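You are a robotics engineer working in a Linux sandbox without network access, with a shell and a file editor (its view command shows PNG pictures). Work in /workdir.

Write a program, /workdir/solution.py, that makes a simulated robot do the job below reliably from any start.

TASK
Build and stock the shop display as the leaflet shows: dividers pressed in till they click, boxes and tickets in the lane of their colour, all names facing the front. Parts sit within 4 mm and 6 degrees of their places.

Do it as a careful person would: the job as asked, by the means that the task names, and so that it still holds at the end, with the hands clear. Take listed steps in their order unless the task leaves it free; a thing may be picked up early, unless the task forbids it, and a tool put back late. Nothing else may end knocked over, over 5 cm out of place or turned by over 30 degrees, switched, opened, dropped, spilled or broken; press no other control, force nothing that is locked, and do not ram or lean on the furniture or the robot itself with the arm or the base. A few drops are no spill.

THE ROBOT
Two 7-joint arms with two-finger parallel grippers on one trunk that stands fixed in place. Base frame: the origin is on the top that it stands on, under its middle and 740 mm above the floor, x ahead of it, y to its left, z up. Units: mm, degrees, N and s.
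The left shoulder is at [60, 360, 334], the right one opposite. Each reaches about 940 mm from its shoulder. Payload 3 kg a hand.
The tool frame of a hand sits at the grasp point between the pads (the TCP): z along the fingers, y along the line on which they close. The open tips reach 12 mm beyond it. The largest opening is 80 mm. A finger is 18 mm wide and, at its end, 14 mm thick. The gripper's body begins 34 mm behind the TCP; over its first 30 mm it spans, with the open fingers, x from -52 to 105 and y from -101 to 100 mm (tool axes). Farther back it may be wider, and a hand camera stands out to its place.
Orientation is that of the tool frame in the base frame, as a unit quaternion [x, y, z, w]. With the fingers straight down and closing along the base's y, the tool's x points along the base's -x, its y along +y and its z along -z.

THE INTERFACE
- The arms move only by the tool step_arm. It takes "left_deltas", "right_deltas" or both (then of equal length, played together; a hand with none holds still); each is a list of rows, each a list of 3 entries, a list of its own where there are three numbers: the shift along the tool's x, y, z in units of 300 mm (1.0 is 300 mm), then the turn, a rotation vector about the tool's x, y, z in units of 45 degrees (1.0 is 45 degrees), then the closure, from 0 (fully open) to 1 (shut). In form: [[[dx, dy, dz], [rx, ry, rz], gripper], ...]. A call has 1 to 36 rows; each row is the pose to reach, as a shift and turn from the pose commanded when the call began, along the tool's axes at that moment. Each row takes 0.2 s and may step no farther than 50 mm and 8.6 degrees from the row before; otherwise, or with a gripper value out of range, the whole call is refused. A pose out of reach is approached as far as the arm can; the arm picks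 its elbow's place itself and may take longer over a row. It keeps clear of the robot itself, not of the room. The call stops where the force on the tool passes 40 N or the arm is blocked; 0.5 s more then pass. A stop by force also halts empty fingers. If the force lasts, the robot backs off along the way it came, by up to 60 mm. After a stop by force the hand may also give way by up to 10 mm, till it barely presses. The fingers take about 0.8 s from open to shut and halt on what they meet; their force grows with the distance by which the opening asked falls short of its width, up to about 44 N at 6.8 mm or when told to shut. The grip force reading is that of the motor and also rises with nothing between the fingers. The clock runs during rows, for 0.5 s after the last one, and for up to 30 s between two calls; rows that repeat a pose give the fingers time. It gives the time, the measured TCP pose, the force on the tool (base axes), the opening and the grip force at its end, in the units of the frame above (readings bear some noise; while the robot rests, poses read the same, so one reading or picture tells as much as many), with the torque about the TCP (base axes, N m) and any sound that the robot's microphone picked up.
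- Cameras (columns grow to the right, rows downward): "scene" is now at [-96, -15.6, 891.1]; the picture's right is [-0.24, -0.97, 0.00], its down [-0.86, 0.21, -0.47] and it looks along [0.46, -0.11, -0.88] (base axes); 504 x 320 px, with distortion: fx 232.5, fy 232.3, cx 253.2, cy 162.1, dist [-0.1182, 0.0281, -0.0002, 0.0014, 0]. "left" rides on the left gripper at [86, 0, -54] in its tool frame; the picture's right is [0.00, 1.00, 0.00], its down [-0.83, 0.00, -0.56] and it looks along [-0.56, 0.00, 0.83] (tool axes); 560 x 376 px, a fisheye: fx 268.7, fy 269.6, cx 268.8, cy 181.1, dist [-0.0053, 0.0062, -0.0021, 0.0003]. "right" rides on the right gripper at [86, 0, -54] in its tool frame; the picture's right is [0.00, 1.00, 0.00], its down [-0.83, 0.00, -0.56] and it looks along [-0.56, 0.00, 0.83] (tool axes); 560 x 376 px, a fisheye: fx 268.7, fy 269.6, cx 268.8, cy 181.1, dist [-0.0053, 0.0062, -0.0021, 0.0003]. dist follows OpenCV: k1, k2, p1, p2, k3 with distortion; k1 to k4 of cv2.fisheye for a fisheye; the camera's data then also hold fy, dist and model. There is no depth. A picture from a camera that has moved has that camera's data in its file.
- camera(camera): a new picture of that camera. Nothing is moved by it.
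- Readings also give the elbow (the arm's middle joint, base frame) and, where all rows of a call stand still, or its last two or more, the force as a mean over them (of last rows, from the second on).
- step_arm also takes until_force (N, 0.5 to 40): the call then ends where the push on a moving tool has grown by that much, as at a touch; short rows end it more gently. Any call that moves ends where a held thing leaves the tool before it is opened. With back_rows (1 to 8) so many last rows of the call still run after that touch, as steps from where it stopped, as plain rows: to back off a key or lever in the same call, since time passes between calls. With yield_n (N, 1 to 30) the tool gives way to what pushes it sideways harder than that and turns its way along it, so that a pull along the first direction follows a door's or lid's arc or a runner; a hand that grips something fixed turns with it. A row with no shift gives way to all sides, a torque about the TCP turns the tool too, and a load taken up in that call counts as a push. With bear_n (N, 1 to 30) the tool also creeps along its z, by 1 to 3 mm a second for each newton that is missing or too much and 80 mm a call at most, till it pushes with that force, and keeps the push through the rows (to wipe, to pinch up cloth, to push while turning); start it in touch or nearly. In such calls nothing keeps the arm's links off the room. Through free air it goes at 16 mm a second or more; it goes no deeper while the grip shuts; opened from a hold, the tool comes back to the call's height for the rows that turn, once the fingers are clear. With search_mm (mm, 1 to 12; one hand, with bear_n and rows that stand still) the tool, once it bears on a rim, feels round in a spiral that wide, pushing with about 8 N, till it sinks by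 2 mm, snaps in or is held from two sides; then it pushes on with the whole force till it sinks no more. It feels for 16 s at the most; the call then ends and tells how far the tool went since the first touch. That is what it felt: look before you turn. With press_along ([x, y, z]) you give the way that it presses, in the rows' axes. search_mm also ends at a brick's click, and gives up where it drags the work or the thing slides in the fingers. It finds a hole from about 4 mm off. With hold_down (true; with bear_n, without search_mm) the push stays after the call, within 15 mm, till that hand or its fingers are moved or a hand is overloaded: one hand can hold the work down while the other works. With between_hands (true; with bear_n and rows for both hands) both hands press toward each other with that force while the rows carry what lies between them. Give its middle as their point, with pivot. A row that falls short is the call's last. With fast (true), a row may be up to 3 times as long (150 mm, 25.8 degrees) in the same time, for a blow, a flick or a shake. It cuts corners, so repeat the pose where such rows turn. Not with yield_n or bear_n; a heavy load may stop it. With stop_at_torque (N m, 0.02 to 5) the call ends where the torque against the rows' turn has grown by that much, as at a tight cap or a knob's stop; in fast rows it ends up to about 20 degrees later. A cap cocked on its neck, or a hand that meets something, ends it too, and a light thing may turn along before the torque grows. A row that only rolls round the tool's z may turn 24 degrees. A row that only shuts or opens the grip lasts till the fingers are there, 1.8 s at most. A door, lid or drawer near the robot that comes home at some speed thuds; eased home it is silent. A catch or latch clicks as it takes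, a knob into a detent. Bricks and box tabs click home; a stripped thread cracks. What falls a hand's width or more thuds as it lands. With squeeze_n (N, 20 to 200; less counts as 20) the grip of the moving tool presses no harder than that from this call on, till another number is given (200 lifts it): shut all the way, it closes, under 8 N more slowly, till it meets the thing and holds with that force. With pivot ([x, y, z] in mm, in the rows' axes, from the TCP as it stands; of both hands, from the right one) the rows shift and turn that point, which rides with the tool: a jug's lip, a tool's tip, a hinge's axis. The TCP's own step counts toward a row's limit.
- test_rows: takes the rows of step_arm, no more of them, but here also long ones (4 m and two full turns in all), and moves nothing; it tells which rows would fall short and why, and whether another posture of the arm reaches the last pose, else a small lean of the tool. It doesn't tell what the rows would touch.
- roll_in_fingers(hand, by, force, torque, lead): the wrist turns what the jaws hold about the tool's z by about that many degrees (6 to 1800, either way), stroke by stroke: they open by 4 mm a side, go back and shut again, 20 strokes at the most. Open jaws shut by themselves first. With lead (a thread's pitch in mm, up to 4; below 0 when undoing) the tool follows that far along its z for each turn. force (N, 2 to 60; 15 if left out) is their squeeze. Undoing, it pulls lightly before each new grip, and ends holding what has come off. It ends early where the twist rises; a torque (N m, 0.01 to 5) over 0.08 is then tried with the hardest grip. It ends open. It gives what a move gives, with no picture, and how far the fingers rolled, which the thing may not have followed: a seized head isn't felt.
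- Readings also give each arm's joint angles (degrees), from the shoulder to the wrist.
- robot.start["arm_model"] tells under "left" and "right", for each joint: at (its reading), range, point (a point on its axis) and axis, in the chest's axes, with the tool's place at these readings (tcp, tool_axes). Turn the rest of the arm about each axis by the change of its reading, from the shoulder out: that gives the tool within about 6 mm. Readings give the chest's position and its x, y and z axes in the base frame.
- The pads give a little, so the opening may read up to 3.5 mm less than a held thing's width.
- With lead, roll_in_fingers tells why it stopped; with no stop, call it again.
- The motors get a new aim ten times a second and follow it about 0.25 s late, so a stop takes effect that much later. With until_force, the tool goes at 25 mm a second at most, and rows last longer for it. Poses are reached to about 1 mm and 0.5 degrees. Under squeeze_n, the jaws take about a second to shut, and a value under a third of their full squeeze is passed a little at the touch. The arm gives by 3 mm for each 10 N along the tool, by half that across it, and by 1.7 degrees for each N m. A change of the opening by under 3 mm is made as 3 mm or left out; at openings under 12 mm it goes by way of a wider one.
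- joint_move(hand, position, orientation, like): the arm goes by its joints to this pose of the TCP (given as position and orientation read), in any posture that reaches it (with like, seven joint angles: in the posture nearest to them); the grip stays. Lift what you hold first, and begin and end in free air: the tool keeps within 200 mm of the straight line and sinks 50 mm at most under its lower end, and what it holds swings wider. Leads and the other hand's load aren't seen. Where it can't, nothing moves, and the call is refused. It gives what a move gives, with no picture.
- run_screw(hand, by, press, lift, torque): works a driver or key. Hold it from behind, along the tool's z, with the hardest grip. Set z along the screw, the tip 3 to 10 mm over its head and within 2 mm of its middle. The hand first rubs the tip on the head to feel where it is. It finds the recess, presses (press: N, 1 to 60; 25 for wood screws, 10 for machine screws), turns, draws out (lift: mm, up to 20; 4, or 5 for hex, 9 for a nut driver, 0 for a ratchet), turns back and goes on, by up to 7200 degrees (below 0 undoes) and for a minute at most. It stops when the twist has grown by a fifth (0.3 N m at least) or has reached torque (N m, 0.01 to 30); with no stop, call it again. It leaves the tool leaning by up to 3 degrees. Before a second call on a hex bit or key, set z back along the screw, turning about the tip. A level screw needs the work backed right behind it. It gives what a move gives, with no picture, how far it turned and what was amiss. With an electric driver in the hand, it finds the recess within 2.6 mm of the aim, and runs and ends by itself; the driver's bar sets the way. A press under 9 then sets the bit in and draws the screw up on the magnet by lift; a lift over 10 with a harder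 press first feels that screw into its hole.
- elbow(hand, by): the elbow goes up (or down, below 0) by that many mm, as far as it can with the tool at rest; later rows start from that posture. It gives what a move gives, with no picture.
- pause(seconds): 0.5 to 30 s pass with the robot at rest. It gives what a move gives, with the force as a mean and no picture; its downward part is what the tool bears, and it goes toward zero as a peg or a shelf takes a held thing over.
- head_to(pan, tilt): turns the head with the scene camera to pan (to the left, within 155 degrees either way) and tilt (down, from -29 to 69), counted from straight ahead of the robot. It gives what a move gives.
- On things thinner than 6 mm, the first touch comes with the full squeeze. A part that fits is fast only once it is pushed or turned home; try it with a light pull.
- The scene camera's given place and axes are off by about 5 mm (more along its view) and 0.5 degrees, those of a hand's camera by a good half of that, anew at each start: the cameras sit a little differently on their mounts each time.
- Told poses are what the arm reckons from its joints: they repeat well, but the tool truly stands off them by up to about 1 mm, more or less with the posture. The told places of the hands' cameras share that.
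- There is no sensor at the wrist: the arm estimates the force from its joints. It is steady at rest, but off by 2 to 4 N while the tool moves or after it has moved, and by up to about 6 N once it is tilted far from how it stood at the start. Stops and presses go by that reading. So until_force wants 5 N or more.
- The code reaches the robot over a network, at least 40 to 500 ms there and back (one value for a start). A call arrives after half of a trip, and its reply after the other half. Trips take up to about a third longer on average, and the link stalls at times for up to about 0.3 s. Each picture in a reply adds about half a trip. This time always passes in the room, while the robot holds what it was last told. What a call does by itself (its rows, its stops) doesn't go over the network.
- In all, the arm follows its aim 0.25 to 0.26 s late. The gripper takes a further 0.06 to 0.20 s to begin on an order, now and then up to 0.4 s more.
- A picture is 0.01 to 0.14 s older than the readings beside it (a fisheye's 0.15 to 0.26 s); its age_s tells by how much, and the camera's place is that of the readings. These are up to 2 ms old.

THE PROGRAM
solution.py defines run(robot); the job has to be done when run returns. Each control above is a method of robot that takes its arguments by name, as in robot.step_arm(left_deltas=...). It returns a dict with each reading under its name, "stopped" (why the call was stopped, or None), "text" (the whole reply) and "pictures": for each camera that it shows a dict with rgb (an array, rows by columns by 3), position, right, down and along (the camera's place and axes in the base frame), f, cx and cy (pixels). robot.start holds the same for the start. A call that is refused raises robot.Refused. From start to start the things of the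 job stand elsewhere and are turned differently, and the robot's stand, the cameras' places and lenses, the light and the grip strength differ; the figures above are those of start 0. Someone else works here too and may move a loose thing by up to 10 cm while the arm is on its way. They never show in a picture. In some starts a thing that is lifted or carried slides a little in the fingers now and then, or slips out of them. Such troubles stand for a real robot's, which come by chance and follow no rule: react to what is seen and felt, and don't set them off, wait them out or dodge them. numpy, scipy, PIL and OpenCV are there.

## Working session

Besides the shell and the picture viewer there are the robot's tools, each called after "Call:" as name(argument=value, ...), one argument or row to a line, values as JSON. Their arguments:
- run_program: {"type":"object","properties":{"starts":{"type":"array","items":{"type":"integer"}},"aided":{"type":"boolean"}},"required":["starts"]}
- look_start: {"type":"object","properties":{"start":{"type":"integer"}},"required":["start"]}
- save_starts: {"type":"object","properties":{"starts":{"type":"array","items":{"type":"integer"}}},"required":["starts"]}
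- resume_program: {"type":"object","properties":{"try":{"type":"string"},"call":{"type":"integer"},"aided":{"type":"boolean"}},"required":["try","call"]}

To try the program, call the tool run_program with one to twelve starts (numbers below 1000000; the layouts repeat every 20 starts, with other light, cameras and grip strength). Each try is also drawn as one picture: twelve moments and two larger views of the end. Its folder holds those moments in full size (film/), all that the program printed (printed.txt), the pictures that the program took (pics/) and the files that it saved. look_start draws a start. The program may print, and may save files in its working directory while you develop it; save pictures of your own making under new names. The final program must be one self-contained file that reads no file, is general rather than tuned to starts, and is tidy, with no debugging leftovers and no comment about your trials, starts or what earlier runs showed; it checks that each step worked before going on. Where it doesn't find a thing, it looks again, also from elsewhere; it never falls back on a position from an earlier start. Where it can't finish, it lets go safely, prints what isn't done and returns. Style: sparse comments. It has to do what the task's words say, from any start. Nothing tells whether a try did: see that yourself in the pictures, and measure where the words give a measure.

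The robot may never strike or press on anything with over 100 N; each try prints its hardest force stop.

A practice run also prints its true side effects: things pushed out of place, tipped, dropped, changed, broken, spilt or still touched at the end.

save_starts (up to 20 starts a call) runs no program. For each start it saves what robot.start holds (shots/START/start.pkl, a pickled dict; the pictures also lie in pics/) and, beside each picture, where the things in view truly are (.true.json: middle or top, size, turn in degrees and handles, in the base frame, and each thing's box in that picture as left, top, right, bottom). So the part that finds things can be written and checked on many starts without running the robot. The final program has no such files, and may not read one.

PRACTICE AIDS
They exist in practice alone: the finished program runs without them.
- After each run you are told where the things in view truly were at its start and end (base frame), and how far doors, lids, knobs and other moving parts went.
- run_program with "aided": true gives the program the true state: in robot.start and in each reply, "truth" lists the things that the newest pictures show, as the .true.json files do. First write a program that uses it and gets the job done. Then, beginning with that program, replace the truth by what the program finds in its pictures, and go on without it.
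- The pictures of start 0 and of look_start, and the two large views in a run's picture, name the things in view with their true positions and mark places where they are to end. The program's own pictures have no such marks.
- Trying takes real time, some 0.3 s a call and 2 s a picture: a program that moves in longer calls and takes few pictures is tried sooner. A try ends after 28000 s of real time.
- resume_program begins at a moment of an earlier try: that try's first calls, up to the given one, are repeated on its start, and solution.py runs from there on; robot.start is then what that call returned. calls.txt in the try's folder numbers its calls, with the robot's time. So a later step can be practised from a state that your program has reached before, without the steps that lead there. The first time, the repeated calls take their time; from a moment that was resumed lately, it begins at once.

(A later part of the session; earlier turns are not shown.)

```bash
cd /workdir && cat src/c_arm.py src/d_plan.py
```

```text
# ---------------------------------------------------------------- arms

class Arm:
    def __init__(self, robot, name):
        self.robot, self.name = robot, name
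        self.side = 1 if name == 'left' else -1
        self.shoulder = np.array([60.0, 360 * self.side, 334])
        self.home = pose((330, 600, 330) if name == 'left' else (420, -400, 330), DOWN)
        self.mount_error, self.wood, self.base = np.eye(4), None, None
        self.load, self.hold, self.origin = None, None, None
        self.heard = ''
        self.read(robot.start)
        self.aim = self.tool
        self.asked = min(self.opening, 80.0)

    def read(self, reply):
        name = self.name
        self.tool = pose(reply[name + '_position'], Rotation.from_quat(reply[name + '_orientation']).as_matrix())
        self.force = np.array(reply[name + '_contact_force'])
        self.opening = reply[name + '_grip_width']
        self.heard += ' '.join(line for line in reply['text'].split('\n') if line.startswith('heard'))

    def split(self, T):
        """The tool's lean, its turn, and the turn's distance from the middle of the wrist's range."""
        axis = np.cross(-Z, T[:3, 2])
        lean = unit(axis) * np.degrees(np.arctan2(np.linalg.norm(axis), -T[2, 2]))
        reach = T[:3, 3] - 207 * T[:3, 2] - self.shoulder
        middle = np.degrees(np.arctan2(reach[1], reach[0])) - 45 * self.side
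        off = (heading(rot(-lean) @ T[:3, :3]) - middle + 180) % 360 - 180
        return lean, middle + off, off

    def stretch(self, T):
        flange = T[:3, 3] - 207 * T[:3, 2] - self.shoulder
        out = unit(flange * (1, 1, 0))
        return np.linalg.norm(flange - 88 * unit(out - (out @ T[:3, 2]) * T[:3, 2]))

    def reaches(self, T):
        return 220 < self.stretch(T) < 705 and T[2, 2] < -0.25 and abs(self.split(T)[2]) < 150

    def outward(self, T):
        """The pose, moved away from the shoulder if the elbow cannot fold that far."""
        for _ in range(30):
            if self.stretch(T) > 220:
                break
            T = shifted(T, 6 * unit((T[:3, 3] - self.shoulder) * (1, 1, 0)))
        return T

    def line(self, A, B, step=35.0, turn=7.5):
        (lean0, yaw0, _), (lean1, yaw1, _) = self.split(A), self.split(B)
        d = B[:3, 3] - A[:3, 3]
        n = int(np.ceil(max(1, np.linalg.norm(d) / step,
                            np.hypot(np.linalg.norm(lean1 - lean0), yaw1 - yaw0) / turn)))
        return [pose(A[:3, 3] + d * t, rot(lean0 + (lean1 - lean0) * t) @ hand_turn(yaw0 + (yaw1 - yaw0) * t))
                for t in np.arange(1, n + 1) / n]

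    def through(self, goals, step=35.0, turn=7.5):
        return [T for A, B in zip([self.aim] + list(goals), goals) for T in self.line(A, B, step, turn)]

    def rows(self, path):
        back, rows, turn = inv(self.aim), [], np.zeros(3)
        for D in (back @ T for T in path):
            v = rotvec(D)
            turn = min(v, v - 360 * unit(v), key=lambda w: np.linalg.norm(w - turn))
            rows.append([list(D[:3, 3] / 300), list(turn / 45), float(1 - self.asked / 80)])
        return {self.name + '_deltas': rows}

    def manages(self, goals):
        """Asks the robot whether the arm gets through these poses."""
        path = self.through(goals, 200, 45)
        try:
            return 'short' not in self.robot.test_rows(**self.rows(path))['text']
        except self.robot.Refused:
            return False

    def play(self, path, touching=False, **options):
        """Runs through the poses; True if the guard on the force ended the move."""
        while path:
            back = inv(self.aim)
            n = next((k for k, T in enumerate(path[:36]) if np.linalg.norm(rotvec(back @ T)) > 165), 36)
            part, path = path[:n], path[n:]
            reply = self.robot.step_arm(**self.rows(part), **options)
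            self.read(reply)
            start, self.aim = self.aim, part[-1]
            miss = self.tool[:3, 3] - self.aim[:3, 3]
            skew = rotvec(self.tool @ inv(self.aim))
            if reply['stopped']:
                self.aim = self.tool
                if 'as much as was asked' in reply['stopped']:
                    return True
                raise Trouble(reply['stopped'].split(';')[0])
            if touching:
                continue
            if np.linalg.norm(miss) > 5 or np.linalg.norm(skew) > 3:
                self.aim = self.tool
                raise Trouble(f'the {self.name} arm fell short')
            # Rows count from the commanded pose, which is only known through the readings.
            gain = min(1.0, 0.4 + np.linalg.norm(self.aim[:3, 3] - start[:3, 3]) / 300)
            self.aim = pose(self.aim[:3, 3] + gain * miss, rot(0.3 * skew) @ self.aim[:3, :3])
        return False

    def move(self, *goals, step=35.0, **options):
        return self.play(self.through([T for goal in goals for T in (goal, goal)], step), **options)

    def grip(self, opening, **options):
        self.asked = opening
        self.play([self.aim] * 2, touching=True, **options)

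    def look(self):
        return View(self.robot.camera(camera=self.name)['pictures'][self.name], self)


# ---------------------------------------------------------------- planning

class Grip:
    """A way to hold a part: the tool's pose in the part's frame, and the width between the pads."""

    def __init__(self, point, closing, approach, width, cost):
        self.pose = pose(point, np.c_[np.cross(closing, approach), closing, approach])
        self.width, self.cost = width, cost


def grips(axis, width, points, tilts, cost=0.0):
    """Grips that close along an axis; the points and the tilts about it come best first."""
    return [Grip(point, flip * axis, rot(axis * tilt) @ -Z, width, cost + 0.5 * i + 0.3 * j)
            for i, point in enumerate(points) for j, tilt in enumerate(tilts) for flip in (1, -1)]


TILTS = (0, 15, -15, 30, -30, 45, -45, 60, -60)
GRIPS = {
    'divider': grips(Y, 4, [(24, 0, 53)], (30, 20, 40, 10, 50, 0, -15, -30)),
    'rail': grips(X, 4, [(0, y, z) for y in (0, -10, 10, -20, 20) for z in (30, 35)], TILTS[:5]),
    'panel': grips(X, 4, [(0, y, 145) for y in (0, -20, 20)], TILTS[:5]),
    'box': grips(X, 26, [(0, 0, 63)], TILTS) + grips(Y, 46, [(0, 0, 63)], TILTS, 1.5),
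    'ticket': (grips(Y, 40, [(-4, 0, 38), (-6, 0, 38)], (-12, -20, -8, -30))
               + grips(Y, 40, [(0, 0, 32)], TILTS + (52, -52), 3))}
HOVER = {'divider': 50, 'rail': 45, 'panel': 75, 'box': 55, 'ticket': 36}
RELEASE = {'ticket': 6.0}


class Move:
    """One carry: who takes the thing, how, and where to."""

    def __init__(self, arm, thing, grip, opening, target, final):
        self.arm, self.thing, self.grip, self.opening = arm, thing, grip, opening
        self.target, self.final = target, final


class Bench:
    """What is known about the table."""

    def __init__(self, arms):
        self.base, self.things, self.holders = None, [], []
        self.fixed = [Thing('pole', np.eye(4))] + [
            Thing('column', pose(arm.shoulder * (1, 1, 0), rot(X * 90))) for arm in arms]
        self.cells = grid(np.arange(-160, 161, 4.0), np.arange(-440, 441, 4.0), [0])
        self.bare = np.zeros(len(self.cells))

    def others(self, *things):
        return [t for t in [self.base] + self.things if t not in things]

    def note_bare(self, view):
        uv = view.project(carry(self.base.pose, self.cells))
        self.bare = np.maximum(self.bare, sample(view.likeness('wood') * view.open, uv))

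    def room(self, shape, T, without=(), extra=()):
        """The distance from a shape at T to everything else, up to 25 mm."""
        points, back = carry(T, shape.at), inv(T)
        room = min(25, points[:, 2].min() - BOARD + 1)
        for thing in self.fixed + self.holders + self.others(*without) + list(extra):
            if thing.shape.distance(carry(inv(thing.pose) @ T, shape.middle)) > shape.radius + 25:
                continue
            for body, at in ((thing.shape, carry(inv(thing.pose), points)),
                             (shape, carry(back @ thing.pose, thing.shape.at))):
                near = at[((at > body.lo - 25) & (at < body.hi + 25)).all(1)]
                if len(near):
                    room = min(room, body.distance(near).min())
        return room

    def hand_room(self, thing, T, grip, opening):
        """The room for a hand that comes down on a thing standing at T."""
        tool = T @ grip.pose
        return min(self.room(hand(opening), shifted(tool, Z * z), [thing]) for z in (0, 50))

    def route(self, arm, goal):
        """Up, across at the lowest safe height, and down."""
        lowest = max(arm.aim[2, 3], goal[2, 3])
        for margin, height in grid([12, 4, -5], np.arange(lowest, max(lowest, 340) + 1, 15)):
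            start = at_height(arm.aim, height)
            across = [arm.outward(T) for T in [start] + arm.line(start, at_height(goal, height), 25)]
            if all(self.carry_room(arm, T) > margin for T in across):
                return across[:1] + across + across[-1:] + [goal, goal]
        raise Trouble(f'no free way for the {arm.name} hand')

    def carry_room(self, arm, T):
        room = self.room(hand(round(arm.opening / 4) * 4 + 4), T, [arm.load])
        if arm.load:
            room = min(room, self.room(arm.load.shape, T @ inv(arm.hold), [arm.load]))
        return room

    def vantage(self, arm, target, yaw, down, distance):
        """A pose from which the hand's camera sees the target, as near to the wished one as can be."""
        changes = grid([0, 20, -20, 45, -45, 90, -90], [0, 10, -10, 20, -20], [0, 40, 80, -30])
        for turn, dip, back in sorted(changes, key=lambda c: np.abs(c) @ (1, 1.5, 0.5)):
            T = aimed(target, yaw + turn, down + dip, distance + back)
            if arm.reaches(T) and arm.stretch(T) > 228 and self.room(hand(80), T) > 15:
                return T
        return None

    def spots(self, thing):
        """Poses in which the thing could be set down for another grip, nearest first."""
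        if thing.kind in ('ticket', 'divider'):
            poses = [h.pose @ pose(R=rot(Z * yaw)) for h in self.holders for yaw in (0, 180)
                     if h.kind == thing.kind + ' holder'
                     and all(np.linalg.norm((t.pose - h.pose)[:3, 3]) > 15 for t in self.others(thing))]
        else:
            poses = []
            taken = self.cells[self.bare < 0.5]
            for x, y, yaw in grid(np.arange(-100, 101, 25), np.arange(-330, 331, 30), np.arange(0, 360, 30)):
                T = pose((x, y, 0), rot(Z * yaw))
                reach = thing.shape.hi[:2] + 12
                if not (np.abs(carry(inv(T), taken)[:, :2]) < reach).all(1).any():
                    poses.append(self.base.pose @ T)
        return sorted(poses, key=lambda T: np.linalg.norm(T[:3, 3] - thing.middle))


class Planner:
    def __init__(self, bench, arms):
        self.bench, self.arms = bench, arms

    def takes(self, arm, thing, T, grip):
        """The room and the opening with which the arm can take the thing at T, if it can."""
        tool = T @ grip.pose
        if abs(tool[2, 1]) < 0.25 and arm.reaches(tool) and arm.reaches(arm.outward(shifted(tool, Z * 50))):
            room, opening = max((min(self.bench.hand_room(thing, T, grip, grip.width + 2 * gap), gap - 2),
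                                 grip.width + 2 * gap) for gap in (10, 5))
            if room > 1.5:
                return room, opening
        return None

    def leaves(self, arm, thing, T, grip):
        """The room for the hand that lets go of the thing at T, if there is any."""
        T = shifted(T, Z * RELEASE.get(thing.kind, 0))
        if arm.reaches(T @ grip.pose) and arm.reaches(shifted(T @ grip.pose, Z * HOVER[thing.kind])):
            room = self.bench.hand_room(thing, T, grip, grip.width + 10)
            if room > 0.8:
                return room
        return None

    def endings(self, thing, goal):
        """The arms and grips that can put the thing in its place."""
        out = []
        for arm in self.arms:
            for grip in GRIPS[thing.kind]:
                room = self.leaves(arm, thing, goal, grip)
                if room:
                    camera_side = grip.pose[:3, 0] @ (thing.shape.middle - grip.pose[:3, 3]) * (thing.kind == 'rail')
                    out.append((grip.cost - 0.4 * min(room, 5) - 0.01 * camera_side, arm, grip))
        return out

    def direct(self, thing, T, endings, goal):
        options = []
        for cost, arm, grip in endings:
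            taking = self.takes(arm, thing, T, grip)
            if taking:
                strain = max(0, abs(arm.split(T @ grip.pose)[2]) - 110) / 20 + arm.stretch(T @ grip.pose) / 300
                options.append((cost - 0.5 * taking[0] + strain, Move(arm, thing, grip, taking[1], goal, True)))
        return [move for _, move in sorted(options, key=lambda o: o[0])]

    def by_regrip(self, thing, endings, goal):
        """Pairs of moves: to a spot, and from there to the goal."""
        starts = [(arm, grip, self.takes(arm, thing, thing.pose, grip))
                  for grip in sorted(GRIPS[thing.kind], key=lambda g: g.cost) for arm in self.arms]
        starts = [s for s in starts if s[2]]
        for spot in self.bench.spots(thing) if starts else []:
            if self.bench.room(thing.shape, shifted(spot, Z * 21), [thing]) < 6:
                continue
            firsts = [Move(arm, thing, grip, taking[1], spot, False) for arm, grip, taking in starts
                      if arm.reaches(spot @ grip.pose)]
            seconds = self.direct(thing, spot, endings, goal) if firsts else []
            firsts = [m for m in firsts if seconds and (self.leaves(m.arm, thing, spot, m.grip) or 0) > 3]
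            for first in firsts[:4]:
                yield first, seconds[0]

    def by_sliding(self, thing, endings, goal):
        """Slides of the panel along its holder that make room for taking the thing."""
        for panel in [t for t in self.bench.things if t.kind == 'panel' and not t.placed and t is not thing]:
            start = panel.pose
            holder = next((h.pose for h in self.bench.holders if h.kind == 'panel holder'), start)
            for shift in (50, -50, 70, -70, 85, -85, 100, 115):
                target = shifted(start, holder[:3, 1] * (shift - (start - holder)[:3, 3] @ holder[:3, 1]))
                panel.pose = target
                helps = (self.bench.room(PANEL, shifted(target, Z * 20), [panel]) > 3
                         and (self.direct(thing, thing.pose, endings, goal)
                              or next(self.by_regrip(thing, endings, goal), None)))
                panel.pose = start
                if helps:
                    slides = [(grip.cost, arm, grip) for arm in self.arms for grip in GRIPS['panel']
                              if self.leaves(arm, panel, target, grip)]
                    for move in self.direct(panel, start, slides, target)[:2]:
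                        move.final = False
                        yield move
```

```bash
cd /workdir && cat src/e_job.py src/zz_dev.py; cat dev/build.sh dev/resume.sh dev/lib.py
```

```text
# ---------------------------------------------------------------- the job

KIT = ([('panel', 'panel', 1)] + [('box', c, 2) for c in LANES] + [('ticket', c, 1) for c in LANES]
       + [('divider', 'divider', 4), ('rail', 'rail', 1)])
STEPS = ([('divider', 'divider', (0, y, 9)) for y in SLOTS] + [('rail', 'rail', (-42, 0, 9))]
         + [('box', c, (x, y, z)) for x, z in ((-23, 21), (20.3, 44.5)) for c, y in reversed(LANES.items())]
         + [('panel', 'panel', (42, 0, 9))] + [('ticket', c, (-46, y, 12)) for c, y in LANES.items()])
# Where to look for the kit, from the base: target, heading, pitch and distance of the camera.
SURVEY = {'left': [((20, 240), -130, 55, 290), ((20, 260), -200, 60, 280), ((10, 300), 0, 80, 260),
                   ((10, 190), 20, 70, 260)],
          'right': [((-40, -200), 0, 85, 290), ((0, -320), 0, 75, 300), ((60, -270), 120, 65, 330),
                    ((70, -200), 0, 90, 290)]}
# Parts are aimed toward a chamfer or wall to slide on; a divider lands front first, so its catch takes the push.
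BIAS = {'rail': pose(0.7 * X), 'panel': pose(-0.7 * X), 'ticket': pose(0.6 * X), 'box': np.eye(4),
        'divider': pose(R=rot(-0.9 * Y))}
NUDGES = [(0, 0), (0, 0.9), (0, -0.9), (0.9, 0), (-0.9, 0), (0.9, 0.9), (-0.9, -0.9), (0.9, -0.9), (-0.9, 0.9),
          (0, 1.8), (0, -1.8), (1.8, 0), (-1.8, 0)]
SQUEEZE = {'box': 20, 'ticket': 20}


class Job:
    def __init__(self, robot):
        self.robot = robot
        self.left, self.right = self.arms = [Arm(robot, 'left'), Arm(robot, 'right')]
        self.bench = Bench(self.arms)
        self.planner = Planner(self.bench, self.arms)
        self.active = None

    # Getting about

    def park(self, arm):
        if np.linalg.norm((arm.aim - arm.home)[:3, 3]) > 10:
            arm.play(arm.through(self.bench.route(arm, arm.home)))

    def engage(self, arm):
        """One arm works at a time; the other waits out of the way."""
        if self.active not in (None, arm):
            self.park(self.active)
        self.active = arm

    def travel(self, arm, goal):
        self.engage(arm)
        arm.play(arm.through(self.bench.route(arm, goal)))

    def look(self, arm):
        view = arm.look()
        if arm.wood is not None:
            self.bench.note_bare(view)
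        return view

    def tour(self, arm, wishes):
        views = []
        for wish in wishes:
            goal = self.bench.vantage(arm, *wish)
            self.engage(arm)
            if goal is not None and arm.manages(self.bench.route(arm, goal)[-4::3]):
                self.travel(arm, goal)
                views.append(self.look(arm))
        return views

    # Finding things

    def find_base(self):
        for arm in self.arms:
            arm.move(at_height(arm.aim, 340), arm.home)
        for pan, tilt in ((None, None), (0, 62), (25, 55), (-25, 55)):
            if pan is not None:
                self.robot.head_to(pan=pan, tilt=tilt)
            T = spot_base(View(self.robot.camera(camera='scene')['pictures']['scene']))
            if T is not None:
                self.bench.base = Thing('base', T)
                self.bench.fixed.append(Thing('furniture', T))
                return
        raise Trouble('the base is not in sight')

    def calibrate(self, arm, unseen):
        """Finds the base and the error of the camera's mount together, from three sides."""
        bench = self.bench
        for turn in (0, 20, -20):
            target = bench.base.pose[:3, 3] + 25 * Z
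            bench.fixed += unseen
            views = self.tour(arm, [(target, turn - arm.side * yaw, down, 200)
                                    for yaw, down in ((0, 85), (90, 55), (180, 65))])
            del bench.fixed[-len(unseen):]
            arm.mount_error = np.eye(4)
            base = fit(bench.base, views[:1], [], [9, 9, 0.01, 0.01, 0.01, 4], 3)
            for searches in (2, 0):
                base = fit(base, views, [], [3, 3, 0.5, 0.1, 0.1, 0.7], searches, arm)
            note('calibrate', arm.name, base.pose[:3, 3], base.quality, arm.mount_error[:3, 3])
            if len(views) == 3 and base.quality > 0.6:
                arm.base = bench.base.pose = bench.fixed[-1].pose = base.pose
                ring = carry(base.pose, grid(np.arange(-90, 91, 10), [-125, -115, 115, 125], [0]))
                arm.wood = np.median(np.concatenate(
                    [sample(v.hue, v.project(ring[v.shows(ring, [base])])) for v in views]), 0)[:2]
                for view in views:
                    bench.note_bare(view)
                return views
        raise Trouble('the base cannot be made out')

    def take_stock(self, views, lo, hi, kinds=GRIPS):
        """Checks the known parts against the views, and looks between lo and hi for those that are missing."""
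        bench = self.bench
        for thing in [t for t in bench.things if not t.placed]:
            if ((thing.middle > lo) & (thing.middle < hi))[:2].all() and self.is_gone(thing, views):
                note('gone', str(thing))
                bench.things.remove(thing)
        for kind, colour, count in KIT:
            missing = count - sum((t.kind, t.colour) == (kind, colour) for t in bench.things)
            if missing and kind in kinds:
                found = detect(kind, colour, views, bench.others(), lo, hi, missing)
                if len(found) < missing or kind == 'rail' and found[0].quality < 0.72:
                    found += detect(kind, colour, views, bench.others(*found), lo, hi, missing, True)
                bench.things += sorted(found, key=lambda t: -t.quality)[:missing]
        for thing in bench.things:
            if thing.kind in PATCHES and not thing.placed and thing.plain < 0.25:
                thing.plain = read_print(thing, views, bench.others(thing))
        note('stock', [(str(t), t.middle.round(), round(heading(t.pose)), round(t.quality, 2), round(t.plain, 2)) for t in bench.things if not t.placed and ((t.middle > lo) & (t.middle < hi))[:2].all()])

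    def is_gone(self, thing, views):
        seen = fit(thing, views, self.bench.others(thing), looseness(thing) / 2)
        return seen.seen > 30 and seen.quality < 0.3

    def survey(self, arm, views=(), kinds=GRIPS):
        centre = self.bench.base.pose
        views = list(views) + self.tour(arm, [(carry(centre, (*at, 20)), *how) for at, *how in SURVEY[arm.name]])
        corners = carry(centre, grid([-170, 210], [-110 * arm.side, 470 * arm.side], [0]))
        self.take_stock(views, corners.min(0), corners.max(0), kinds)

    def look_around(self, point, distance=240):
        """Takes stock near a point, from three sides."""
        arm = self.left if point[1] > self.bench.base.middle[1] + 90 else self.right
        target = np.r_[point[:2], 30]
        middle = arm.split(pose(target, DOWN))
        views = self.tour(arm, [(target, middle[1] - middle[2] + turn, down, distance)
                                for turn, down in ((-110, 65), (0, 75), (110, 65))])
        if views:
            self.take_stock(views, target - 170, target + 170)
        return views

    def get_ready(self):
        self.find_base()
        unseen = [Thing('unseen', self.bench.base.pose)]
        for arm, kinds in ((self.left, ('box', 'ticket')), (self.right, GRIPS)):
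            views = self.calibrate(arm, unseen)
            self.bench.fixed += unseen
            self.survey(arm, views[:1], kinds)
            self.bench.fixed.pop()
        for thing in self.bench.things:
            self.note_holder(thing)

    def note_holder(self, thing):
        if thing.kind + ' holder' in SHAPES and thing.upright:
            T = pose(thing.pose[:3, 3] * (1, 1, 0) + Z * BOARD, self.bench.base.pose[:3, :3])
            self.bench.holders.append(Thing(thing.kind + ' holder', T))

    def loose(self, kind, colour):
        for attempt in range(5):
            found = [t for t in self.bench.things if (t.kind, t.colour) == (kind, colour) and not t.placed]
            if found:
                return found
            side = 1 if kind in ('box', 'ticket') else -1
            self.look_around(carry(self.bench.base.pose, [(-50, 230 * side, 0), (60, 250 * side, 0), (60, 0, 0),
                                                          (0, -220 * side, 0), (-60, 0, 0)][attempt]), 220)
        raise Trouble('it is nowhere to be seen')

    # Handling

    def workable(self, move, start):
        self.engage(move.arm)
        tools = [T @ move.grip.pose for T in (start, shifted(move.target, Z * RELEASE.get(move.thing.kind, 0)))]
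        high = [move.arm.outward(shifted(T, Z * 60)) for T in tools]
        near = move.arm.outward(at_height(high[0], max(high[0][2, 3], move.arm.aim[2, 3])))
        return move.arm.manages([near, high[0], tools[0], high[0], high[1], tools[1]])

    def plan(self, things, goal):
        planner = self.planner
        things = sorted(things, key=lambda t: (not t.upright, np.linalg.norm(t.middle - goal[:3, 3])))
        endings = {thing: planner.endings(thing, goal) for thing in things[:1]}
        for thing in things:
            endings.setdefault(thing, planner.endings(thing, goal) if thing not in endings else None)
            for move in planner.direct(thing, thing.pose, endings[thing], goal)[:6]:
                if self.workable(move, thing.pose):
                    return move
        for thing in things:
            for first, second in islice(planner.by_regrip(thing, endings[thing], goal), 20):
                if self.workable(second, first.target) and self.workable(first, thing.pose):
                    return first
            for move in planner.by_sliding(thing, endings[thing], goal):
                if self.workable(move, move.thing.pose):
                    return move
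        raise Trouble('no hand can get at it')

    def pick(self, move):
        arm, thing, grip, bench = move.arm, move.thing, move.grip, self.bench
        self.engage(arm)
        arm.asked = move.opening
        for _ in range(3):
            tool = thing.pose @ grip.pose
            top = carry(thing.pose, thing.shape.corners)[:, 2].max()
            self.travel(arm, arm.outward(at_height(tool, max(top, tool[2, 3]) + 38)))
            view = self.look(arm)
            seen = fit(thing, [view], bench.others(thing), looseness(thing) / 2)
            note('pick', str(thing), arm.name, grip.pose[:3, 3], rotvec(tool @ inv(pose(R=DOWN))).round(), 'moved', seen.middle - thing.middle, rotvec(seen.pose @ inv(thing.pose)), round(seen.quality, 2), round(seen.seen), truth(seen))
            if seen.quality < 0.4:
                bench.things.remove(thing)
                raise Trouble(f'the {thing} is not where it was')
            shift = np.linalg.norm(seen.middle - thing.middle)
            thing.pose = seen.pose
            if shift < 4:
                break
        for other in bench.others(thing, bench.base):
            if not other.placed and other.distance(thing.middle) < 150 and self.is_gone(other, [view]):
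                bench.things.remove(other)
                raise Trouble(f'the {other} is not where it was')
        tool = thing.pose @ grip.pose
        arm.move(at_height(tool, max(top + 20, tool[2, 3] + 10)))
        if arm.move(tool, until_force=9):
            raise Trouble(f'the fingers met something beside the {thing}')
        arm.grip(0, squeeze_n=SQUEEZE.get(thing.kind, 200))
        if not -3.5 < arm.opening - grip.width < 2 or arm.opening < 1.5:
            arm.grip(move.opening)
            raise Trouble(f'the fingers missed the {thing}')
        hold = inv(thing.pose) @ arm.tool
        if thing.upright:
            hold[:3, :3] = grip.pose[:3, :3] @ rot(Y * rotvec(inv(grip.pose) @ hold)[1])
        hold[:3, 3] -= hold[:3, 1] * (hold[:3, 3] @ hold[:3, 1])
        arm.load, arm.hold, arm.origin, arm.width = thing, hold, thing.pose, grip.width

    def check_hold(self, arm):
        """Measures again how the load sits in the fingers."""
        load, view = arm.load, self.look(arm)
        if arm.opening < max(arm.width - 4, 1.5):
            raise Trouble(f'the {load} slipped out')
        sliding = twists_about(arm.hold[:3, 3], arm.hold[:3, :3], [1.5, 0.3, 2, 0.3, 2, 0.3])
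        seen = fit(load.at(arm.tool @ inv(arm.hold)), [view], self.bench.others(load), sliding)
        note('hold', str(load), (inv(arm.hold) @ inv(seen.pose) @ arm.tool)[:3, 3], rotvec(inv(arm.hold) @ inv(seen.pose) @ arm.tool), round(seen.quality, 2), round(seen.seen), truth(seen), truth(load.at(arm.tool @ inv(arm.hold))))
        load.pose = seen.pose
        if seen.quality > 0.4:
            arm.hold = inv(seen.pose) @ arm.tool
        return view

    def put(self, arm, target, final):
        thing, bench = arm.load, self.bench
        lift = Z * RELEASE.get(thing.kind, 0) * final
        arm.move(shifted(arm.aim, Z * 22), step=10)
        self.travel(arm, shifted(target @ arm.hold, Z * HOVER[thing.kind] + lift))
        view = self.check_hold(arm)
        if final:
            base = fit(bench.base.at(arm.base), [view], bench.things, [0.7, 0.7, 0.2, 0.02, 0.02, 0.2], 0)
            note('base', base.pose[:3, 3] - arm.base[:3, 3], rotvec(base.pose), round(base.quality, 2), round(base.seen))
            target = base.pose @ inv(bench.base.pose) @ target @ BIAS[thing.kind]
        self.lower(arm, shifted(target, lift), final)
        clicked = not final or thing.kind != 'divider' or self.press(arm, 22)
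        self.let_go(arm)
        if not clicked:
            self.press_divider(arm, target)

    def lower(self, arm, target, final):
        """Feels the load down into its seat, trying a little to each side where it catches."""
        kind = arm.load.kind
        height = HOVER[kind]
        for nudge in NUDGES:
            tool = target @ pose((*nudge, 0)) @ arm.hold
            if kind == 'ticket' and final and height > 20:
                ahead = shifted(tool, -2.5 * target[:3, 0])
                arm.move(shifted(ahead, Z * height), shifted(ahead, Z * 12), until_force=8)
                height = 12
            arm.move(shifted(tool, Z * height))
            touched = arm.move(shifted(tool, -Z * (0 if kind == 'ticket' and final else 3)), until_force=7)
            short = arm.tool[2, 3] - tool[2, 3]
            note('lower', kind, nudge, touched, round(short, 1), arm.force, arm.heard)
            if short < (4 if kind == 'divider' else 2.5):
                return
            height = short + 4
            arm.move(shifted(arm.aim, Z * 4))
        raise Trouble(f'the {arm.load} does not go in')

    def press(self, arm, force):
        """Pushes down harder and harder until something clicks."""
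        for _ in range(12):
            if 'snap' in arm.heard or 'click' in arm.heard or arm.force[2] > force:
                break
            arm.move(shifted(arm.aim, -2 * Z), touching=True)
            note('press', arm.tool[2, 3], arm.force, arm.heard)
        return 'snap' in arm.heard or 'click' in arm.heard

    def press_divider(self, arm, seat):
        """Presses on the middle of the divider's top edge with the shut fingertips."""
        R = arm.aim[:3, :3]
        tip = max((R @ (x, 0, 12) for x in (-9, 9)), key=lambda p: p @ seat[:3, :3] @ (0.34, 0, -1))
        arm.grip(0)
        for x in (0, -8, 8):
            tool = pose(carry(seat, (x, 0, 55 + 0.34 * x)) - tip, R)
            arm.move(shifted(tool, 25 * Z))
            arm.move(shifted(tool, -3 * Z), until_force=7)
            clicked = self.press(arm, 32)
            arm.move(arm.outward(shifted(tool, 45 * Z)), step=15)
            if clicked:
                return
        raise Trouble('the divider does not click')

    def let_go(self, arm):
        if arm.force[2] > 4:
            arm.move(shifted(arm.aim, Z * min(arm.force[2] / 3.3 - 0.5, 8)), touching=True)
        arm.load.pose = arm.tool @ inv(arm.hold)
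        arm.grip(max(arm.width + 10, 14))
        arm.load = None
        arm.move(shifted(arm.aim, Z * 25), arm.outward(shifted(arm.aim, Z * 55)), step=15)

    def slide(self, arm, target):
        tool = shifted(arm.aim, (target - arm.load.pose)[:3, 3] * (1, 1, 0))
        arm.move(shifted(arm.aim, Z), touching=True)
        blocked = arm.move(shifted(tool, Z), until_force=15, touching=True)
        arm.move(shifted(arm.aim, -Z), touching=True)
        self.let_go(arm)
        if blocked:
            raise Trouble('the panel does not slide')

    def confirm(self, arm, thing, goal):
        """Looks at a part that was just let go of."""
        seen = fit(thing.at(goal), [self.look(arm)], self.bench.others(thing), looseness(thing.at(goal)) / 2)
        off = seen.middle - carry(goal, thing.shape.middle)
        note('confirm', str(thing), off, rotvec(seen.pose @ inv(goal)), round(seen.quality, 2), round(seen.seen), truth(seen), truth(thing.at(goal)))
        thing.pose = goal

    def install(self, kind, colour, place):
        troubles = 0
        for _ in range(12):
            goal = self.bench.base.pose @ pose(place)
            spot = None
            try:
                move = self.plan(self.loose(kind, colour), goal)
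                spot = move.thing.middle
                self.pick(move)
                move.arm.heard = ''
                if move.thing.kind != kind:
                    self.slide(move.arm, move.target)
                    continue
                self.put(move.arm, move.target, move.final)
                self.confirm(move.arm, move.thing, move.target)
                if move.final:
                    move.thing.placed = True
                    return
            except Trouble as trouble:
                troubles += 1
                if troubles > TROUBLES:
                    raise
                print(f'{trouble}; trying again')
                self.recover(spot)
        raise Trouble('it takes too many moves')

    def recover(self, spot):
        arm = self.active
        if arm.load:
            raise Trouble('stuck')
        arm.move(arm.outward(shifted(arm.aim, Z * 50)))
        if spot is not None:
            self.look_around(spot)


TROUBLES = 2


def run(robot):
    job = Job(robot)
    steps = list(STEPS)
    try:
        job.get_ready()
        while steps:
            job.install(*steps[0])
            steps.pop(0)
    except Trouble as trouble:
        print(f'Stopped: {trouble}.')
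        print('Not done:', ', '.join(str(Thing(kind, None, colour)) for kind, colour, _ in steps))
        return
    for arm in job.arms:
        job.park(arm)
    print('The display is built and stocked.')

# ---- dev hook
import pickle as _pickle, traceback as _tb
np.set_printoptions(precision=2, suppress=True, linewidth=200, legacy='1.25')
_run = run
_spy = None
def note(*a):
    with open('notes.txt', 'a') as f: print(f'[{len(_spy.log) - 1}]', *a, file=f)
def truth(t):
    tr = [x for x in _spy.log[-1][2].get('truth', []) if x['name'].endswith(t.kind)]
    if not tr: return ''
    x = min(tr, key=lambda x: np.linalg.norm(t.middle - x['centre']))
    return f"<err {(t.middle - x['centre']).round(1)} yaw {(heading(t.pose) - x['yaw'] - 90 + 180) % 360 - 180:.0f} tilt {x['tilt']}>"
class _Spy:
    def __init__(s, r): s._r = r; s.start = r.start; s.Refused = r.Refused; s.log = [('start', {}, r.start)]
    def __getattr__(s, n):
        def f(**k):
            out = getattr(s._r, n)(**k)
            keep = {a: b for a, b in out.items() if a != 'pictures'}
            keep['pictures'] = {c: {a: (b if a != 'rgb' else cv2.imencode('.png', b)[1]) for a, b in p.items()} for c, p in out['pictures'].items()}
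            s.log.append((n, k, keep))
            if out.get('stopped') and 'as much as was asked' not in out['stopped']: note('STOP', out['stopped'])
            if n == 'test_rows' and 'short' in out['text']: note('TEST', out['text'][:130])
            return out
        return f
def run(robot):
    global _spy
    _spy = _Spy(robot)
    try: _run(_spy)
    except SystemExit: pass
    finally: _pickle.dump(_spy.log, open('log.pkl', 'wb'))
_snaps = []
_RESUME = None
_ARM = ('mount_error', 'wood', 'base', 'aim', 'asked')
def _dump(job):
    b = job.bench; f = lambda t: {k: v for k, v in vars(t).items() if k != 'shape'}
    return _pickle.dumps(dict(base=f(b.base), things=[f(t) for t in b.things], holders=[f(t) for t in b.holders], fixed=[f(t) for t in b.fixed], bare=b.bare.astype(np.float16),
        arms=[{k: getattr(a, k) for k in _ARM} for a in job.arms], active=job.arms.index(job.active)))
def _restore(job, s):
    s = _pickle.loads(s); b = job.bench
    def g(d):
        t = Thing(d['kind'], d['pose'], d['colour']); vars(t).update(d); return t
    b.base = g(s['base']); b.bare = s['bare'].astype(float)
    for k in ('things', 'holders', 'fixed'): setattr(b, k, [g(d) for d in s[k]])
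    for a, d in zip(job.arms, s['arms']): vars(a).update(d)
    job.active = job.arms[s['active']]
_install, _ready = Job.install, Job.get_ready
def _inst(job, *step):
    k = [i for i, s in enumerate(STEPS) if s == step][0]
    if _RESUME and k < _RESUME[0]: return
    if _RESUME and k > _RESUME[2]: raise SystemExit
    _snaps.append((k, len(_spy.log) - 1 + (_RESUME[3] if _RESUME else 0), _dump(job))); _pickle.dump(_snaps, open('snaps.pkl', 'wb'))
    note('STEP', k, step[:2]); _install(job, *step)
def _rdy(job):
    if _RESUME: _restore(job, __import__('zlib').decompress(__import__('base64').b64decode(_RESUME[1])))
    else: _ready(job)
Job.install, Job.get_ready = _inst, _rdy
#!/bin/bash
# build.sh [final]
cd /workdir
if [ "$1" = final ]; then cat src/[a-y]_*.py > solution.py; else cat src/[a-y]_*.py $1 src/zz_dev.py > solution.py; fi
python -m py_compile solution.py && wc -l solution.py
#!/bin/bash
# resume.sh RUN STEP [LAST]
cd /workdir; dev/build.sh >/dev/null
python - "$@" <<'P'
import sys,pickle,zlib,base64
run,k=sys.argv[1],int(sys.argv[2]); last=int(sys.argv[3]) if len(sys.argv)>3 else 99
_,call,s=[x for x in pickle.load(open(f'runs/{run}/snaps.pkl','rb')) if x[0]==k][0]
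open('solution.py','a').write(f'_RESUME = ({k}, {base64.b64encode(zlib.compress(s))!r}, {last}, {call})\n'); print('call',call)
P
import glob, pickle, sys, time
import numpy as np, cv2
for _f in sorted(glob.glob('/workdir/src/[a-y]_*.py')):
    exec(compile(open(_f).read(), _f, 'exec'), globals())
np.set_printoptions(precision=2, suppress=True, linewidth=160)
def loadlog(d):
    L = pickle.load(open(d + '/log.pkl', 'rb'))
    for n, k, r in L[1:]:
        for p in r['pictures'].values(): p['rgb'] = cv2.imdecode(p['rgb'], 1)
    return L
class FakeRobot:
    Refused = RuntimeError
    def __init__(s, L): s.start = L[0][2]
def views_of(L, arms=None):
    arms = arms or {n: Arm(FakeRobot(L), n) for n in ('left', 'right')}
    out = {'left': [], 'right': [], 'scene': []}
    for i, (n, k, r) in enumerate(L[1:], 1):
        if 'left_position' in r:
            for a in arms.values(): a.read(r)
        if n == 'camera':
            c = k['camera']; v = View(r['pictures'][c], arms.get(c)); v.call = i; out[c].append(v)
    return arms, out
KIND = {'rail': 'rail', 'panel': 'panel', 'box': 'box', 'ticket': 'ticket', 'divider': 'divider'}
def truths(r):
    out = []
    for t in r['truth']:
        k = t['name'].split()[-1]
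        if k not in KIND: continue
        S = dict(rail=RAIL, panel=PANEL, box=BOX, ticket=TICKET, divider=DIVIDER)[k]
        R = rot(Z * (t['yaw'] + 90))
        out.append((k, t['name'].split()[0] if k in ('box', 'ticket') else k, S, pose(np.array(t['centre']) - R @ S.middle, R), t))
    return out
def true_base(r):
    t = [t for t in r['truth'] if t['name'] == 'teal price ticket'][0]['centre']
    return pose((t[0] + 100, t[1] - 260, 9.))
def save(name, ims, cols=1):
    h = max(i.shape[0] for i in ims); w = max(i.shape[1] for i in ims)
    W = np.zeros((h * ((len(ims) + cols - 1) // cols), w * cols, 3), np.uint8)
    for k, i in enumerate(ims):
        if i.ndim == 2: i = np.dstack([i] * 3)
        W[h * (k // cols):h * (k // cols) + i.shape[0], w * (k % cols):w * (k % cols) + i.shape[1]] = i
    cv2.imwrite(name, W[..., ::-1])
def overlay(v, items, sc=3, gamma=1., pad=15, crop=True):
    im = cv2.resize((255 * (v.rgb / 255.) ** gamma).astype(np.uint8), None, fx=sc, fy=sc, interpolation=cv2.INTER_CUBIC)
    Q = []
    for S, T in items:
        eye = carry(inv(T), v.camera()[:3, 3]); k = ~S.hides(eye, S.at)
        q = np.round((v.project(carry(T, S.at[k])) + .5) * sc - .5).astype(int)
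        q = q[(q[:, 0] >= 0) & (q[:, 1] >= 0) & (q[:, 0] < im.shape[1]) & (q[:, 1] < im.shape[0])]
        im[q[:, 1], q[:, 0]] = (255, 255, 0); Q.append(q)
    Q = np.concatenate(Q)
    if crop and len(Q):
        lo = np.maximum(Q.min(0) - pad * sc, 0); hi = Q.max(0) + pad * sc; im = im[lo[1]:hi[1], lo[0]:hi[0]]
    return np.ascontiguousarray(im[::-1, ::-1] if v.arm else im)
SURVEYS = sorted(glob.glob('/workdir/runs/008_*') + glob.glob('/workdir/runs/009_*'))
def note(*a): print(*a)
def truth(t): return ''
def restore(run, k):
    src = open('/workdir/src/zz_dev.py').read(); a = src.index('def _restore'); g = dict(globals(), _pickle=pickle)
    exec(src[a:src.index('_install, _ready')], g)
    L = [pickle.load(open(f'/workdir/runs/{run}/log.pkl', 'rb'))[0]]
    if 'arm_model' not in L[0][2]: L = [(0, 0, pickle.load(open('/workdir/shots/0/start.pkl', 'rb')))]
    job = Job(FakeRobot(L)); g['_restore'](job, [x for x in pickle.load(open(f'/workdir/runs/{run}/snaps.pkl', 'rb')) if x[0] == k][0][2])
    return job
```

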